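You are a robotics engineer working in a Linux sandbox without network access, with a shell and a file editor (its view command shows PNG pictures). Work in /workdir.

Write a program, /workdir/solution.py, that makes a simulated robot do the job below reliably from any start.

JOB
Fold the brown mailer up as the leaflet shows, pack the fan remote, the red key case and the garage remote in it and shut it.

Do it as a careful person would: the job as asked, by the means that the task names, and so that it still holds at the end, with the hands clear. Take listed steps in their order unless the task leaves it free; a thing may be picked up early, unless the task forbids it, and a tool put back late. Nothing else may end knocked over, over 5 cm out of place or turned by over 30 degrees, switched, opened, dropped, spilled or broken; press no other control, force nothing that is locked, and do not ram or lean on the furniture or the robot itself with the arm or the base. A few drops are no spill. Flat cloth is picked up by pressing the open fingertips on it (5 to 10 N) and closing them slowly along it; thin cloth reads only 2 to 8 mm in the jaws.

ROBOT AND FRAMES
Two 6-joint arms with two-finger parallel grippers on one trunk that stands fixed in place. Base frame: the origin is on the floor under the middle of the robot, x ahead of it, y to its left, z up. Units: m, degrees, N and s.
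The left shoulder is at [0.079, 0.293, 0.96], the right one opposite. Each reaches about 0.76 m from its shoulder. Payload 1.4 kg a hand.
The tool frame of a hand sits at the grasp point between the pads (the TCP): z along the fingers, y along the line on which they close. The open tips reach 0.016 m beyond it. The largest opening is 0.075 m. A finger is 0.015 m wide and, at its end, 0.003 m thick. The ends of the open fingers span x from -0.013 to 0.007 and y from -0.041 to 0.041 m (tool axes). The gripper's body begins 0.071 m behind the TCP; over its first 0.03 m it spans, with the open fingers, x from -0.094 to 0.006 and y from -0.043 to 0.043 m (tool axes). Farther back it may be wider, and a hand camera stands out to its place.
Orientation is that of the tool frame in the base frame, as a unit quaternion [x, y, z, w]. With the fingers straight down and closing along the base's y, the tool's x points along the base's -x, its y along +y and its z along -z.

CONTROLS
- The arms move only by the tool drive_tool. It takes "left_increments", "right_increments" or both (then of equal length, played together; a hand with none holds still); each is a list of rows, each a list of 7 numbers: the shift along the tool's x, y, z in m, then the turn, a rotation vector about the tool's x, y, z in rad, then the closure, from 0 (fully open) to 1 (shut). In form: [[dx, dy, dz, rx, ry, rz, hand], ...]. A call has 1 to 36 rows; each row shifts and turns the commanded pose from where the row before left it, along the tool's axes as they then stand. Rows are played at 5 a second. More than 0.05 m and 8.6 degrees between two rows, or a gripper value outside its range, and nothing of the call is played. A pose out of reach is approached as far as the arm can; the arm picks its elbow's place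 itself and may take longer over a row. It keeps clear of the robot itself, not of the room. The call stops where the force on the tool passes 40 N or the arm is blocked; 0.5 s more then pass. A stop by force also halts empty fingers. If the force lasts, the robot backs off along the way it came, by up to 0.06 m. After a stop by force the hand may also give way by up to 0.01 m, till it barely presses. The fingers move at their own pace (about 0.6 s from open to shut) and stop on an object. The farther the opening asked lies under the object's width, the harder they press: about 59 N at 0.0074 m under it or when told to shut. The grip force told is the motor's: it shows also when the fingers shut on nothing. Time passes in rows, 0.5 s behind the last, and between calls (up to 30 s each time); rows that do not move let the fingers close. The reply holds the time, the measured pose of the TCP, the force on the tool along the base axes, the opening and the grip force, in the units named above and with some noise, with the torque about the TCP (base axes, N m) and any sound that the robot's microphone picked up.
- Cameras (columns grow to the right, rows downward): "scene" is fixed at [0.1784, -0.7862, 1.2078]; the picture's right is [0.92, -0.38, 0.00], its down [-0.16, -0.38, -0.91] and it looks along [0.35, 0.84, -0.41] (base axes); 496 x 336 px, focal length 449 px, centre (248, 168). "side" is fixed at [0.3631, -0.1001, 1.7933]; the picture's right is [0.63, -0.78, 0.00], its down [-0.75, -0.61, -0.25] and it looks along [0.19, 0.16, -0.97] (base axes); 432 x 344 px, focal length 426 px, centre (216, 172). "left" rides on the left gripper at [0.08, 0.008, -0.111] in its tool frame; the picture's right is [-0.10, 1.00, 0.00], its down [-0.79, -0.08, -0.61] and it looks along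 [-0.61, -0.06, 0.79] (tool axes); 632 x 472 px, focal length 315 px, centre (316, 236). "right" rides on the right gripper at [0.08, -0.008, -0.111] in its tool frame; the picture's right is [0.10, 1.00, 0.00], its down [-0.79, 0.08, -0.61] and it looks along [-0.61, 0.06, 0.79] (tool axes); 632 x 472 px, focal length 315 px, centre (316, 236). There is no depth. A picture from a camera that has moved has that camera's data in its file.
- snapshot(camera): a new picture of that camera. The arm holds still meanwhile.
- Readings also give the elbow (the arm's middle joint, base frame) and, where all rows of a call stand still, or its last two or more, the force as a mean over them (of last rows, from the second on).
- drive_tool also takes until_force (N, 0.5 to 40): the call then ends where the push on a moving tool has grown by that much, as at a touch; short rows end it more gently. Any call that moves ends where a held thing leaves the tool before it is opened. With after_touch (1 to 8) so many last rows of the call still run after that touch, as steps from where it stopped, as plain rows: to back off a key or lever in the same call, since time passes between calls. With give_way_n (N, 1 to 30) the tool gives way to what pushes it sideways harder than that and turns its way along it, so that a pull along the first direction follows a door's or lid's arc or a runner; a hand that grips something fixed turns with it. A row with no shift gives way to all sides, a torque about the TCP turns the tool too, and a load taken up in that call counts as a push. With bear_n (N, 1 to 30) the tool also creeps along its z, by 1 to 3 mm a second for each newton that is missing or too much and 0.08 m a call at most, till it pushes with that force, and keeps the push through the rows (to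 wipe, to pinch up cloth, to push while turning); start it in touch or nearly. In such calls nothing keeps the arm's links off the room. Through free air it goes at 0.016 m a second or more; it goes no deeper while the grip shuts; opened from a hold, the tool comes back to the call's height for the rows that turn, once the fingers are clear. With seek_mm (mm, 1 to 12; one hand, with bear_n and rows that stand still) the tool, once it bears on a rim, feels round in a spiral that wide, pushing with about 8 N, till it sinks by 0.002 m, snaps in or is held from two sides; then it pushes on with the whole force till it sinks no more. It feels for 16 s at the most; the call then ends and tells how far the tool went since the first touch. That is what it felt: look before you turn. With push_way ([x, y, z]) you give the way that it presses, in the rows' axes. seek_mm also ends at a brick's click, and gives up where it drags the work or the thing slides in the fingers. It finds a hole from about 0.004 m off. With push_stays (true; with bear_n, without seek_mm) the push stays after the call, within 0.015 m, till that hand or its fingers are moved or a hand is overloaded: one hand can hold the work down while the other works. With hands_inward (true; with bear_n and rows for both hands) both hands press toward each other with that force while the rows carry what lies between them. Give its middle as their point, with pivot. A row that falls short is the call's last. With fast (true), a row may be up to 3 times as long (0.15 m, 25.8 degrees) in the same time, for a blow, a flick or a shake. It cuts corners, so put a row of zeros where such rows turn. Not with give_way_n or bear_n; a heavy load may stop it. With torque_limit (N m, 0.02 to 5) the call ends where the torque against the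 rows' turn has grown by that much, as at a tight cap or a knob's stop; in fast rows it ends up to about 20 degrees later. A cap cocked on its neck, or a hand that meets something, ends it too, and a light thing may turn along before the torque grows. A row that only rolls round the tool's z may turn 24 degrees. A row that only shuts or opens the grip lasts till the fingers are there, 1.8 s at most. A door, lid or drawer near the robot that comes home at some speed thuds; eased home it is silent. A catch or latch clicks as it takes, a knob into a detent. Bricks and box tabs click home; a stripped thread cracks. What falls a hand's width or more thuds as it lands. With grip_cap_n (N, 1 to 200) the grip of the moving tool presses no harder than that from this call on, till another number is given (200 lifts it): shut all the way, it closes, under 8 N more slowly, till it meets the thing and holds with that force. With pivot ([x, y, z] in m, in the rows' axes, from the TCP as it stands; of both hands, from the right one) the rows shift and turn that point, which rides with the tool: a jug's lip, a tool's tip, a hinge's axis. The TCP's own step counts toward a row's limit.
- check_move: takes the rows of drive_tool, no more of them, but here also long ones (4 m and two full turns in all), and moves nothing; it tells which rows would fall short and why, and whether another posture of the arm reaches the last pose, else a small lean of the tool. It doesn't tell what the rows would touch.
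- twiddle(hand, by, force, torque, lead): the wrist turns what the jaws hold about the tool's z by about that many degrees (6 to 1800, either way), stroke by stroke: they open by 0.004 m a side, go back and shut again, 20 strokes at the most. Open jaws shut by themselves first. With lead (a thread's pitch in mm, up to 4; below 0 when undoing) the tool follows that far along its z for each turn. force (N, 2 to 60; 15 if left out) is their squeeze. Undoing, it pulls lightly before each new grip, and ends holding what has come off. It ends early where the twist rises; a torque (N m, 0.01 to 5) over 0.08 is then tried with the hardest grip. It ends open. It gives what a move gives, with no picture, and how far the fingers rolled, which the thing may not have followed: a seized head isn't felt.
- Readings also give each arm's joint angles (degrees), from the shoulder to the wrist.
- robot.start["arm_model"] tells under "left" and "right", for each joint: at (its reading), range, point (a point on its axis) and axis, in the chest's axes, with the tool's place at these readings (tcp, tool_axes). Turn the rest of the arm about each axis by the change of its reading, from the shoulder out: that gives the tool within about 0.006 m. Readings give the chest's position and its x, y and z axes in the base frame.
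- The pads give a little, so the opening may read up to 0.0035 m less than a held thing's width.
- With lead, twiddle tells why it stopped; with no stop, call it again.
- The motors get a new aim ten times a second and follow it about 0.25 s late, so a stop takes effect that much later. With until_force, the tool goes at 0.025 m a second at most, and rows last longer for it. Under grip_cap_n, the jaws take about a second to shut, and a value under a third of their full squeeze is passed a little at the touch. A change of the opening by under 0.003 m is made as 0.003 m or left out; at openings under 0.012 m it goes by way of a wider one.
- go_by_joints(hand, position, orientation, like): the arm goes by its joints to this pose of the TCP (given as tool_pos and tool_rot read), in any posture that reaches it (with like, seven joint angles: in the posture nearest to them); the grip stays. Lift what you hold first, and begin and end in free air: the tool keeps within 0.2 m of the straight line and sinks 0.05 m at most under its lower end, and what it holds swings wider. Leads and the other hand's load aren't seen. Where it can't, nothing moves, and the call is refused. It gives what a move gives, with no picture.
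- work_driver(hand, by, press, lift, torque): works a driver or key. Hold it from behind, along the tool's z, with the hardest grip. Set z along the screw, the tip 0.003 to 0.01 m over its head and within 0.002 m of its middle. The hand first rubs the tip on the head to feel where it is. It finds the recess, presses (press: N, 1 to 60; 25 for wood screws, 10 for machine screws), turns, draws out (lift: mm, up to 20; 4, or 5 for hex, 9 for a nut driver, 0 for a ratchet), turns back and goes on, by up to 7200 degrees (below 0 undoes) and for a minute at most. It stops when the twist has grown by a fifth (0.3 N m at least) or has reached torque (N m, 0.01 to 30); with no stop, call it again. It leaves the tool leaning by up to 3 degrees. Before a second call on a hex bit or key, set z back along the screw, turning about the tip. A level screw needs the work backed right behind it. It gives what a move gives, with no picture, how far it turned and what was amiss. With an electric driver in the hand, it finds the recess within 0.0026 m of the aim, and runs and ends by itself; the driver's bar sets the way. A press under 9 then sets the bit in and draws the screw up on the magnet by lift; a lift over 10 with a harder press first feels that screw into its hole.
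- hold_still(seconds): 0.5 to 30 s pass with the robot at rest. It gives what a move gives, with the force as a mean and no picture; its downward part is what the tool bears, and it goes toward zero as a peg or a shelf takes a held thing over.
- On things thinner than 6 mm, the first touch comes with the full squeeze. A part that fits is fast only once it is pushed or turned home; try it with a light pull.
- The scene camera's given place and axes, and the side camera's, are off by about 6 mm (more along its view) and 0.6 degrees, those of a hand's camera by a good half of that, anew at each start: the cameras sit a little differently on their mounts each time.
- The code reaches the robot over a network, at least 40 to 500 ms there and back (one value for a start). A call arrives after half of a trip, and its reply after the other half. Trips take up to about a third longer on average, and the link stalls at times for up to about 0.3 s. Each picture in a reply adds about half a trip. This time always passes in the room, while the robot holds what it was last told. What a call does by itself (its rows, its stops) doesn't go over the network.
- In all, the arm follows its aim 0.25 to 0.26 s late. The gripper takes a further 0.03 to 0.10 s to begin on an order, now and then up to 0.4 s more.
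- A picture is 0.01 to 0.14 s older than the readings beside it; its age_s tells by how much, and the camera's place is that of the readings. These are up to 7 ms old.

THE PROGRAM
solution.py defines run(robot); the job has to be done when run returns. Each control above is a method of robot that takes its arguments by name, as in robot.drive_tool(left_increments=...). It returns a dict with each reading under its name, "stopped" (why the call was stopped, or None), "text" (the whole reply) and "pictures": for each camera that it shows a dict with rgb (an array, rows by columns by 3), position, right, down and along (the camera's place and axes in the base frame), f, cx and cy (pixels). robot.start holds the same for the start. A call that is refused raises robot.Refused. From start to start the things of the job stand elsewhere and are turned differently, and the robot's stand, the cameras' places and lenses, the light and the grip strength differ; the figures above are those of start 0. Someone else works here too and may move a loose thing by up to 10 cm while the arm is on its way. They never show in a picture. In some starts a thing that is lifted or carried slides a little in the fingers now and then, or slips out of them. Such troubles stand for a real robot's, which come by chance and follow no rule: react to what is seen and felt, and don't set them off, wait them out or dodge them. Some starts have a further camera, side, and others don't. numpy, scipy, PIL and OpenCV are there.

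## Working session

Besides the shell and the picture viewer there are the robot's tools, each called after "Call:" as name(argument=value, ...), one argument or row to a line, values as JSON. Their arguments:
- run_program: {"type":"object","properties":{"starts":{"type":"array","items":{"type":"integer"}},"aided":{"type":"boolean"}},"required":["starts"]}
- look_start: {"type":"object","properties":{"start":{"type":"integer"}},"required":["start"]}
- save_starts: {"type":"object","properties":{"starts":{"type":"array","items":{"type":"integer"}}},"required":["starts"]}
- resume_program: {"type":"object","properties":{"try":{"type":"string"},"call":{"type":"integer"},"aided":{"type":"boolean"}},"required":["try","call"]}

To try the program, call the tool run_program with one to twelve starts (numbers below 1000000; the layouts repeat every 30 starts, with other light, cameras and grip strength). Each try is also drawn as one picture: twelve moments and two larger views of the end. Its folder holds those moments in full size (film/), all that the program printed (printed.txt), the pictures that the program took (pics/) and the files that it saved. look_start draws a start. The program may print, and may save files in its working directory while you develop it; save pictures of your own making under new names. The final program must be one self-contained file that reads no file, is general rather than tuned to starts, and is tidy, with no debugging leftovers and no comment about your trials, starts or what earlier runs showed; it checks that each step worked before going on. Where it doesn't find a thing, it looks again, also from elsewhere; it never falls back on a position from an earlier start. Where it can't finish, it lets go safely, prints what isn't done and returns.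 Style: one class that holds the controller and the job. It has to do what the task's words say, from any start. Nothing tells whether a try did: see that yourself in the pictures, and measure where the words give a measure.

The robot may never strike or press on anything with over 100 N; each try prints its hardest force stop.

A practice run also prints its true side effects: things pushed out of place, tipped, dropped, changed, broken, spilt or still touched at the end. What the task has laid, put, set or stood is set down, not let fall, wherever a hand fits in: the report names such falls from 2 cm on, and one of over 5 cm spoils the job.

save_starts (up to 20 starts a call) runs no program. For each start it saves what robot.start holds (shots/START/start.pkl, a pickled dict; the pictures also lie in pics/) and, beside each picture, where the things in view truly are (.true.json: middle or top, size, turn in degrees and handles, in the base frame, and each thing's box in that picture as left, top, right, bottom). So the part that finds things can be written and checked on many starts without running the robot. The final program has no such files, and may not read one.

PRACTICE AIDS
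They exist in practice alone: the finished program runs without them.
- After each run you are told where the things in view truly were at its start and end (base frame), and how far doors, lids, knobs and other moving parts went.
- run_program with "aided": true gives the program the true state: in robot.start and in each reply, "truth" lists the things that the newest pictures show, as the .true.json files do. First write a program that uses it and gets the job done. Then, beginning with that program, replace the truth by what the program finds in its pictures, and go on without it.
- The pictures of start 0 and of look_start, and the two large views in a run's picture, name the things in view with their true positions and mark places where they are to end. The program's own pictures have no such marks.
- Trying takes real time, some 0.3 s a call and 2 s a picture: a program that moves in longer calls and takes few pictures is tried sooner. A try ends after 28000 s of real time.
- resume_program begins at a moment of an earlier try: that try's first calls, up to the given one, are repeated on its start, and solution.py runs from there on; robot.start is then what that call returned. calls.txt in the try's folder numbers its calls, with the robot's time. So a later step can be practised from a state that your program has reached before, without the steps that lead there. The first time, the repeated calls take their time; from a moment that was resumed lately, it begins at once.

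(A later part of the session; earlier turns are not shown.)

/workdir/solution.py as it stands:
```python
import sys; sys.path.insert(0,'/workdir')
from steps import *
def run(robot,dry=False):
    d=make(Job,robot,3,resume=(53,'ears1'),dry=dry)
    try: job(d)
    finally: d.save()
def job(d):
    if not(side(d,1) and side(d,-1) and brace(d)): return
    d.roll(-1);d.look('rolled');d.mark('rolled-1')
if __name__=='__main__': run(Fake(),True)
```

Call:
resume_program(
  try="053_start3",
  call=160,
  aided=true,
)

```text
start 3: the program ran to its end; ended at 571 s after 122 calls; force stops 0; side effects: parcel is still touched; parcel left front ear is still touched; picture: runs/054_start3/film.png
truly, at the start (base frame, m): brown mailer middle [0.422, -0.046, 0.741], turned -88.0 degrees; fan remote middle [0.529, 0.18, 0.748], turned -78.0 degrees; brown mailer inside top [0.426, -0.046, 0.743], turned -88.0 degrees; red key case middle [0.342, -0.4, 0.748], turned 69.0 degrees; garage remote middle [0.316, 0.246, 0.748], turned 164.0 degrees; brown mailer right front ear middle [0.337, -0.165, 0.741], turned to -0.0 degrees (shut 90.0, open 0.0); brown mailer front wall middle [0.332, -0.049, 0.741], turned to 0.0 degrees (shut 90.0, open 0.0); brown mailer left front ear middle [0.328, 0.067, 0.741], turned to -0.0 degrees (shut 90.0, open 0.0); brown mailer right outer wall middle [0.427, -0.171, 0.741], turned to -0.0 degrees (shut 90.0, open 0.0); brown mailer right wall top middle [0.428, -0.206, 0.741], turned to 0.0 degrees (shut 90.0, open 0.0); brown mailer left wall top middle [0.416, 0.114, 0.741], turned to 0.0 degrees (shut 90.0, open 0.0); brown mailer left outer wall middle [0.417, 0.079, 0.741], turned to -0.0 degrees (shut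 90.0, open 0.0); brown mailer left inner wall middle [0.415, 0.148, 0.741], turned to 0.0 degrees (shut 90.0, open 0.0); brown mailer right inner wall middle [0.429, -0.24, 0.741], turned to 0.0 degrees (shut 90.0, open 0.0); brown mailer right back ear middle [0.515, -0.159, 0.741], turned to 0.0 degrees (shut 90.0, open 0.0); brown mailer back wall middle [0.513, -0.042, 0.741], turned to -0.0 degrees (shut 90.0, open 0.0)
truly, at the end (base frame, m): brown mailer middle [0.415, -0.034, 0.741], turned -89.0 degrees; fan remote middle [0.529, 0.18, 0.748], turned -78.0 degrees; brown mailer inside top [0.419, -0.034, 0.743], turned -89.0 degrees; red key case middle [0.342, -0.4, 0.748], turned 69.0 degrees; garage remote middle [0.316, 0.246, 0.748], turned 164.0 degrees; brown mailer left outer wall middle [0.412, 0.077, 0.768], turned to 57.1 degrees (shut 90.0, open 0.0); brown mailer left front ear middle [0.359, 0.061, 0.781], turned to 76.7 degrees (shut 90.0, open 0.0); brown mailer left wall top middle [0.412, 0.095, 0.797], turned to 1.1 degrees (shut 90.0, open 0.0); brown mailer left back ear middle [0.467, 0.056, 0.781], turned to 91.5 degrees (shut 90.0, open 0.0); brown mailer left inner wall middle [0.412, 0.099, 0.831], turned to 27.8 degrees (shut 90.0, open 0.0); brown mailer front wall middle [0.339, -0.036, 0.768], turned to 56.8 degrees (shut 90.0, open 0.0); brown mailer right inner wall middle [0.418, -0.165, 0.832], turned to 28.0 degrees (shut 90.0, open 0.0); brown mailer back wall middle [0.491, -0.032, 0.768], turned to 56.6 degrees (shut 90.0, open 0.0); brown mailer right wall top middle [0.417, -0.162, 0.798], turned to 1.0 degrees (shut 90.0, open 0.0); brown mailer left lid wing middle [0.538, 0.074, 0.843], turned to -0.0 degrees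 (shut 90.0, open 0.0); brown mailer right front ear middle [0.363, -0.123, 0.781], turned to 94.6 degrees (shut 90.0, open 0.0)
truly, parts that move: brown mailer right front ear turns from 90 (shut) to 0 (open) degrees: -0 at the start, -0 to 163.8 on the way, 94.6 at the end; brown mailer front wall turns from 90 (shut) to 0 (open) degrees: 0 at the start, 0 to 92.3 on the way, 56.8 at the end; brown mailer left front ear turns from 90 (shut) to 0 (open) degrees: -0 at the start, -0 to 172 on the way, 76.7 at the end; brown mailer right outer wall turns from 90 (shut) to 0 (open) degrees: -0 at the start, -0.2 to 106.8 on the way, 59.5 at the end; brown mailer right wall top turns from 90 (shut) to 0 (open) degrees: 0 at the start, -1.9 to 6.2 on the way, 1 at the end; brown mailer left wall top turns from 90 (shut) to 0 (open) degrees: 0 at the start, -2 to 5.9 on the way, 1.1 at the end; brown mailer left outer wall turns from 90 (shut) to 0 (open) degrees: -0 at the start, -0.1 to 105.4 on the way, 57.1 at the end; brown mailer left inner wall turns from 90 (shut) to 0 (open) degrees: 0 at the start, 0 to 52.8 on the way, 27.8 at the end
E96 RBE92 RI39 RW1 | ([0.418, -0.046, 0.742], 2.0, 0)
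  [15] rel t 476.1 FW50 LFE101 LO58 LT1 LI28 RFE96 RBE92 RT-2 RI15 RW1 | ([0.417, -0.043, 0.741], 1.0, 0)
    w 57.3 inside -2.6
    w 56.2  [17]  t 497.2 FW50 LFE101 LO58 LT1 LI28 RFE96 RBE98 RI53 RW1 | ([0.418, -0.044, 0.742], 1.0, 0)
  [18] rel t 502.7 FW50 LFE101 LO58 LT1 LI28 RFE97 RBE92 RI27 RW1 | ([0.416, -0.039, 0.742], 0.0, 0)
    lifted  [20]  t 519.6 FW50 BW48 LFE101 LBE91 LO58 LT1 RFE97 RBE92 RO6 RT6 RI41 | ([0.416, -0.039, 0.741], 0.0, 0)
    lifted  [22]  t 522.4 FW50 BW48 LFE101 LBE91 LO58 LT1 RFE97 RBE92 RO43 RT2 RI28 | ([0.416, -0.038, 0.741], 0.0, 0)
    pushed  [24]  t 531.0 FW50 BW48 LFE101 LBE91 LO58 LT1 RFE120 RBE118 RO107 RT1 RI28 | ([0.416, -0.038, 0.741], 0.0, 0)
  [25] side t 537.0 FW50 LFE101 LBE91 LO58 LT1 LI28 RFE97 RBE92 RO60 RT1 RI28 | ([0.417, -0.038, 0.741], 0.0, 0)
== mark side-1 call 259
  WARN 262 HANDS 6 ('plate', 'w2')
  ! 262 right hand out of reach, approached as far as the arm can: row 12 (row 12: the arm would meet the other arm; short by 0.004 m and 0.0 degrees)
  WARN 263 HANDS 8 ('plate', 'w2')
  ! 263 right hand out of reach, approached as far as the arm can: row 1 (row 1: the arm would meet the other arm; short by 0.013 m and 1.0 degrees)
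  WARN 264 HANDS 5 ('plate', 'w2')
  ! 264 left hand out of reach, approached as far as the arm can: row 1 (row 1: the arm would meet the other arm; short by 0.025 m and 5.0 degrees)
  WARN 265 HANDS 4 ('plate', 'w2')
  ! 265 left hand out of reach, approached as far as the arm can: row 1 (row 1: the arm would meet the other arm; short by 0.007 m and 1.0 degrees)
    nudged  [27]  t 550.1 FW50 BW48 LFE101 LO58 LT1 LI28 RFE97 RBE92 RO60 RT1 RI28 | ([0.417, -0.038, 0.741], 0.0, 0)
  WARN 268 HANDS 5 ('plate', 'w2')
  WARN 272 HANDS 4 ('w2', 'w2')
    front  [29]  t 559.7 FW92 BW48 LFE102 LBE91 LO58 LT1 LI28 RFE97 RBE92 RO60 RT1 | ([0.417, -0.038, 0.741], 0.0, 0)
  WARN 275 HANDS 11 ('w2', 'w2')
    up  [31]  t 563.5 FW60 BW92 LFE103 LBE98 LO57 LT1 LI28 RFE97 RBE92 RO60 RT1 | ([0.419, -0.037, 0.742], 0.0, 0)
  WARN 278 HANDS 7 ('plate', 'plate')
    both  [33]  t 566.1 FW57 BW57 LFE77 LBE92 LO57 LT1 LI28 RFE96 RBE92 RO60 RT1 | ([0.415, -0.034, 0.741], 1.0, 0)
    l tip [-18.8  74.5   6.5] err [-24.    4.2 -43.3] [ 1.8  5.6 -1.2] F [ 1.2 -1.9  9. ] w 31.8 1.4
  WARN 281 HANDS 7 ('plate', 'plate')
  [34] braced t 570.4 FW57 BW57 LFE77 LBE92 LO57 LT1 LI28 RFE95 RT1 RI28 | ([0.415, -0.034, 0.741], 1.0, 0)
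== mark braced call 282
```

```bash
cd /workdir && ls && wc -l core.py job.py steps.py bench.py chk.py solution.py && cat core.py
```

```text
__pycache__
bench.py
chk.py
col.py
core.py
crop.py
dev.py
dev2.py
fit0.py
fit1.py
fit2.py
fit3.py
fitcol.py
job.py
job_old1.py
kin.py
log.pkl
mont.py
old
pics
plot.py
pm.py
prim.py
reach.py
runs
s1.py
shots
solution.py
start0
steps.py
t1.py
v
  323 core.py
  208 job.py
   38 steps.py
  138 bench.py
   26 chk.py
   10 solution.py
  743 total
"""Fold a roll-end mailer, pack three things in it and shut it.

Lengths are in millimetres and angles in degrees unless a name says otherwise.
The box frame has its origin under the middle of the mailer's floor, x toward
the lid, y to the left and z up. A side is +1 (left) or -1 (right); it names
both a hand and a half of the mailer.
"""
import re
from collections import namedtuple

import cv2
import numpy as np
from scipy.ndimage import map_coordinates
from scipy.spatial.transform import Rotation

LEFT, RIGHT = 1, -1
SIDES = (LEFT, RIGHT)
HAND = {LEFT: 'left', RIGHT: 'right'}
TABLE = 740.0
CARD = 3.0
OPEN = 75.0
TIP = np.array([-3.0, 0.0, 16.0])
TIP_HALF = 5.5
JOINTS = [0, 1, 3, 4, 5, 6]
FRICTION = np.radians([0.3, 0.7, 0.6, 0.35, 0.38, 0.38])
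STIFFNESS = np.array([80e3, 80e3, 80e3, 10e3, 10e3, 10e3])

# A hand's aim: tool pose, jaw opening, the force it exerts and where (tool axes).
Aim = namedtuple('Aim', 'pose width force point')


def turn(axis, degrees):
    x, y, z = axis
    c, s = np.cos(np.radians(degrees)), np.sin(np.radians(degrees))
    k = 1 - c
    return np.array([[c + x * x * k, x * y * k - z * s, x * z * k + y * s],
                     [y * x * k + z * s, c + y * y * k, y * z * k - x * s],
                     [z * x * k - y * s, z * y * k + x * s, c + z * z * k]])


def rx(degrees):
    return turn((1, 0, 0), degrees)


def ry(degrees):
    return turn((0, 1, 0), degrees)


def rz(degrees):
    return turn((0, 0, 1), degrees)


def frame(rotation=np.eye(3), position=(0, 0, 0)):
    pose = np.eye(4)
    pose[:3, :3], pose[:3, 3] = rotation, position
    return pose


def inverse(pose):
    return frame(pose[:3, :3].T, -pose[:3, :3].T @ pose[:3, 3])


def apply(pose, points):
    return np.asarray(points, float) @ pose[:3, :3].T + pose[:3, 3]


def rotvec(rotation):
    return Rotation.from_matrix(rotation).as_rotvec()


def spin(vector):
    return Rotation.from_rotvec(vector).as_matrix()


def apart(a, b):
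    return np.linalg.norm(a[:3, 3] - b[:3, 3]), np.degrees(np.linalg.norm(rotvec(a[:3, :3].T @ b[:3, :3])))


def facing(heading, tilt=0.0, toward=None):
    """A hand whose back looks along `heading`, its fingers tilted from straight down toward `toward`."""
    toward = heading if toward is None else toward
    return rz(toward) @ ry(-tilt) @ rz(heading - toward) @ np.diag([-1.0, 1.0, -1.0])


def fingertip(width, finger):
    return TIP + [0, finger * (width / 2 + 1.5), 0]


def between(a, b, t):
    """The aim part way from a to b; the working point goes in a straight line."""
    rotation = a.pose[:3, :3] @ spin(t * rotvec(a.pose[:3, :3].T @ b.pose[:3, :3]))
    point = a.point + t * (b.point - a.point)
    start, end = apply(a.pose, a.point), apply(b.pose, b.point)
    return Aim(frame(rotation, start + t * (end - start) - rotation @ point),
               a.width + t * (b.width - a.width), a.force + t * (b.force - a.force), point)


def cut_pattern():
    """Each panel of the flat blank: (parent, point on its crease, crease axis, outline)."""
    def whole(half):
        return half + [(x, -y) for x, y in half[::-1] if y]

    panels = {
        'floor': (None, None, None, whole([(-59, 93.2), (59, 93.2)])),
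        'front': ('floor', (-59, 0), (0, 1, 0), whole([(-112.5, 0), (-115.3, 6.7), (-122, 9.5), (-122, 90), (-59, 90)])),
        'back': ('floor', (59, 0), (0, -1, 0), whole([(59, 90), (122, 90)])),
        'lid': ('back', (122, 0), (0, -1, 0), whole([(122, 82), (236.5, 82)])),
        'flap': ('lid', (236.5, 0), (0, -1, 0), whole([(236.5, 76.5), (273, 76.5), (283, 74), (290.5, 67), (293.3, 57)])),
    }
    ear = [(63, 90), (63, 143.5), (105, 143.5), (118.5, 119), (120, 90)]
    tab = [(41, 223.3), (40, 227.3), (22, 227.3), (21, 223.3)]
    halves = {
        'front ear': ('front', 90, [(-x, y) for x, y in ear]),
        'back ear': ('back', 90, ear),
        'outer': ('floor', 93.2, [(-60.5, 93.2), (-60.5, 156.3), (60.5, 156.3), (60.5, 93.2)]),
        'top': ('outer', 156.3, [(-56.5, 156.3), (-56, 163.2), (56, 163.2), (56.5, 156.3)]),
        'inner': ('top', 163.2, [(56, 163.2), (53.5, 223.3)] + tab + [(-x, y) for x, y in tab[::-1]]
                  + [(-53.5, 223.3), (-56, 163.2)]),
        'wing': ('lid', 82, [(125, 82), (129.5, 95), (141, 110), (156, 124), (172.5, 135), (211, 135), (230, 82)]),
    }
    for side in SIDES:
        for name, (parent, crease, outline) in halves.items():
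            panels[name, side] = ((parent, side) if parent in halves else parent, (0, side * crease), (side, 0, 0),
                                  [(x, side * y) for x, y in outline])
    return panels


PANELS = cut_pattern()


def folded(angles):
    """For each panel, the move from where it lies in the flat blank to where it is at these crease angles."""
    poses = {'floor': np.eye(4)}
    for name, (parent, point, axis, _) in PANELS.items():
        if parent is not None:
            rotation, point = turn(axis, angles.get(name, 0.0)), np.array([*point, CARD / 2])
            poses[name] = poses[parent] @ frame(rotation, point - rotation @ point)
    return poses


class Unfinished(Exception):
    pass


class Core:
    def __init__(self, robot):
        self.robot, self.reading = robot, robot.start
        self.chain = {side: self.read_chain(robot.start, side) for side in SIDES}
        self.offset = {side: np.zeros(6) for side in SIDES}
        self.mount = {side: np.eye(4) for side in SIDES}
        self.box = np.eye(4)
        self.angles = {name: 0.0 for name in PANELS if name != 'floor'}
        self.command, self.joints, self.lead, self.aim = {}, {}, {}, {}
        for side in SIDES:
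            self.take_over(side)

    # ---- the arms -------------------------------------------------------------------------------

    @staticmethod
    def read_chain(start, side):
        model, chest = start['arm_model'][HAND[side]], np.array(start['chest position'])
        axes = np.array(model['axis'])[JOINTS]
        return dict(at=np.radians(model['at'])[JOINTS], range=np.radians(model['range'])[JOINTS],
                    points=1000 * (np.array(model['point'])[JOINTS] + chest),
                    axes=axes / np.linalg.norm(axes, axis=1)[:, None],
                    tool=frame(Rotation.from_matrix(np.array(model['tool_axes']).T).as_matrix(),
                               1000 * (np.array(model['tcp']) + chest)))

    def forward(self, side, joints):
        """The tool pose and the joints' points and axes of the arm as it is drawn."""
        chain, rotation, shift, points, axes = self.chain[side], np.eye(3), np.zeros(3), [], []
        for point, axis, angle in zip(chain['points'], chain['axes'], np.degrees(joints - chain['at'])):
            points.append(rotation @ point + shift)
            axes.append(rotation @ axis)
            step = turn(axis, angle)
            shift, rotation = shift + rotation @ (point - step @ point), rotation @ step
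        return frame(rotation, shift) @ chain['tool'], np.array(points), np.array(axes)

    def solve(self, side, pose, joints):
        """Joint angles near `joints` for a tool pose, and by how much they miss it."""
        limits = self.chain[side]['range']
        for _ in range(40):
            tool, points, axes = self.forward(side, joints)
            miss = np.r_[pose[:3, 3] - tool[:3, 3], 200 * rotvec(pose[:3, :3] @ tool[:3, :3].T)]
            if np.linalg.norm(miss) < 0.02:
                break
            jacobian = np.r_[np.cross(axes, tool[:3, 3] - points).T, 200 * axes.T]
            step = jacobian.T @ np.linalg.solve(jacobian @ jacobian.T + 10 * np.eye(6), miss)
            joints = np.clip(joints + step * min(1, 0.4 / np.abs(step).max()), *limits.T)
        return joints, np.linalg.norm(miss)

    def read_pose(self, side):
        return frame(Rotation.from_quat(self.reading[HAND[side] + '_tool_rot']).as_matrix(),
                     1000 * np.array(self.reading[HAND[side] + '_tool_pos']))

    def read_joints(self, side):
        rough = np.radians(self.reading[HAND[side] + '_joint angles'])[JOINTS]
        return self.solve(side, self.read_pose(side), rough)[0]

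    def read_width(self, side):
        return 1000 * self.reading[HAND[side] + '_grip_width']

    def true_pose(self, side, joints=None):
        """Where the tool really is when the joints read so."""
        joints = self.read_joints(side) if joints is None else joints
        return self.mount[side] @ self.forward(side, joints + self.offset[side])[0]

    def joints_for(self, side, pose, near):
        joints, miss = self.solve(side, inverse(self.mount[side]) @ pose, near + self.offset[side])
        return joints - self.offset[side], miss

    def take_over(self, side):
        """Go on from where the hand stands."""
        self.command[side], self.joints[side], self.lead[side] = self.read_pose(side), self.read_joints(side), np.zeros(6)
        self.aim[side] = Aim(self.true_pose(side), min(OPEN, self.read_width(side)), np.zeros(3), TIP)

    def at(self, position, rotation, width=0.0, force=(0, 0, 0), finger=0, point=None):
        """An aim given in the box frame: the tip of one finger (or the middle between both) at `position`."""
        if point is None:
            point = fingertip(width, finger) + [TIP_HALF * np.clip(-5 * rotation[2, 0], -1, 1), 0, 0]
        point = np.asarray(point, float)
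        return Aim(self.box @ frame(rotation, np.asarray(position, float) - rotation @ point), width,
                   self.box[:3, :3] @ np.asarray(force, float), point)

    def where(self, side, point=None):
        """The hand's working point in the box frame."""
        return apply(inverse(self.box) @ self.true_pose(side), self.aim[side].point if point is None else point)

    def sample(self, paths, step, swing):
        """Cut the hands' lists of aims into equally many short steps."""
        steps = {side: [self.aim[side]] for side in paths}
        for index in range(max(map(len, paths.values()))):
            legs = {side: (steps[side][-1], path[min(index, len(path) - 1)]) for side, path in paths.items()}
            count = 1
            for a, b in legs.values():
                distance, angle = apart(a.pose, b.pose)
                count = max(count, int(np.ceil(max(distance / step, angle / swing, np.linalg.norm(a.force - b.force) / 3))))
            for side, leg in legs.items():
                steps[side] += [between(*leg, (i + 1) / count) for i in range(count)]
        return {side: path[1:] for side, path in steps.items()}

    def rows_to(self, side, joints, width, count=1):
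        """The rows that bring the commanded pose to these joint angles."""
        goal = self.forward(side, joints)[0]
        start, rows = Aim(self.command[side], 0, 0, np.zeros(3)), []
        for i in range(count):
            pose = between(start, start._replace(pose=goal), (i + 1) / count).pose
            change = inverse(self.command[side]) @ pose
            rows.append([float(v) for v in (*change[:3, 3] / 1000, *rotvec(change[:3, :3]), np.clip(1 - width / OPEN, 0, 1))])
            self.command[side] = pose
        return rows

    def move(self, paths, step=25.0, swing=6.5, **options):
        """Lead the hands through their aims. Letting go of something does not end the move."""
        steps = self.sample({side: path if isinstance(path, list) else [path] for side, path in paths.items()}, step, swing)
        for _ in range(6):
            rows, owners = self.plan(steps)
            played = self.drive(rows, **options)
            if played == len(owners):
                return True
            if 'left the tool' not in (self.reading['stopped'] or ''):
                break
            steps = {side: aims[owners[played]:] for side, aims in steps.items()}
        return False

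    def plan(self, steps):
        """Rows for these aims that make up for the joints' friction and give, and each row's aim."""
        rows, owners = {side: [] for side in steps}, []
        for index, aims in enumerate(zip(*steps.values())):
            goals = {}
            for side, aim in zip(steps, aims):
                joints, miss = self.joints_for(side, aim.pose, self.joints[side])
                self.note_miss(side, joints, miss)
                self.lead[side] = np.clip(self.lead[side] + 6 * (joints - self.joints[side]), -FRICTION, FRICTION)
                self.joints[side], self.aim[side] = joints, aim
                tool, points, axes = self.forward(side, joints + self.offset[side])
                torque = np.cross(axes, apply(tool, aim.point) - points) @ aim.force
                goals[side] = joints + self.lead[side] + torque / STIFFNESS
            self.note_step()
            gaps = [apart(self.command[side], self.forward(side, goal)[0]) for side, goal in goals.items()]
            count = int(max(max(distance / 49, angle / 8.5) for distance, angle in gaps)) + 1
            for side, goal in goals.items():
                rows[side] += self.rows_to(side, goal, self.aim[side].width, count)
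            owners += [index] * count
        return rows, owners

    def note_miss(self, side, joints, miss):
        pass

    def note_step(self):
        pass

    def drive(self, rows, **options):
        """Play rows and tell how many of them went through."""
        total = max(map(len, rows.values()))
        for first in range(0, total, 36):
            self.reading = self.robot.drive_tool(
                **{HAND[side] + '_increments': part[first:first + 36] for side, part in rows.items()}, **options)
            if self.reading['stopped'] or any('out of reach' in key for key in self.reading):
                for side in rows:
                    self.take_over(side)
                row = re.search(r'row (\d+)', self.reading['stopped'] or '')
                return min(total - 1, first + int(row.group(1)) - 1) if row else first
        return total

    def settle(self, side, tolerance=1.5):
        """Nudge a free hand until it reads where it is meant to be."""
        for _ in range(3):
            if apart(self.true_pose(side), self.aim[side].pose)[0] < tolerance:
                return
            error = self.joints[side] - self.read_joints(side)
            lead = self.lead[side] + error
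            lead = np.where(np.sign(error) * lead > FRICTION, lead, FRICTION * np.sign(error))
            self.lead[side] = np.where(np.abs(error) > np.radians(0.1), lead, self.lead[side])
            self.drive({side: self.rows_to(side, self.joints[side] + self.lead[side], self.aim[side].width, 2)})

    def lag(self, side, way):
        """How far the working point stays behind its aim along `way` (box frame), and the force that this takes up."""
        aim, way = self.aim[side], self.box[:3, :3] @ way
        tool, points, axes = self.forward(side, self.joints[side] + self.offset[side])
        levers = np.cross(axes, apply(tool, aim.point) - points) @ way
        behind = (apply(aim.pose, aim.point) - apply(self.true_pose(side), aim.point)) @ way
        return behind, behind / np.sum(levers ** 2 / STIFFNESS)
```

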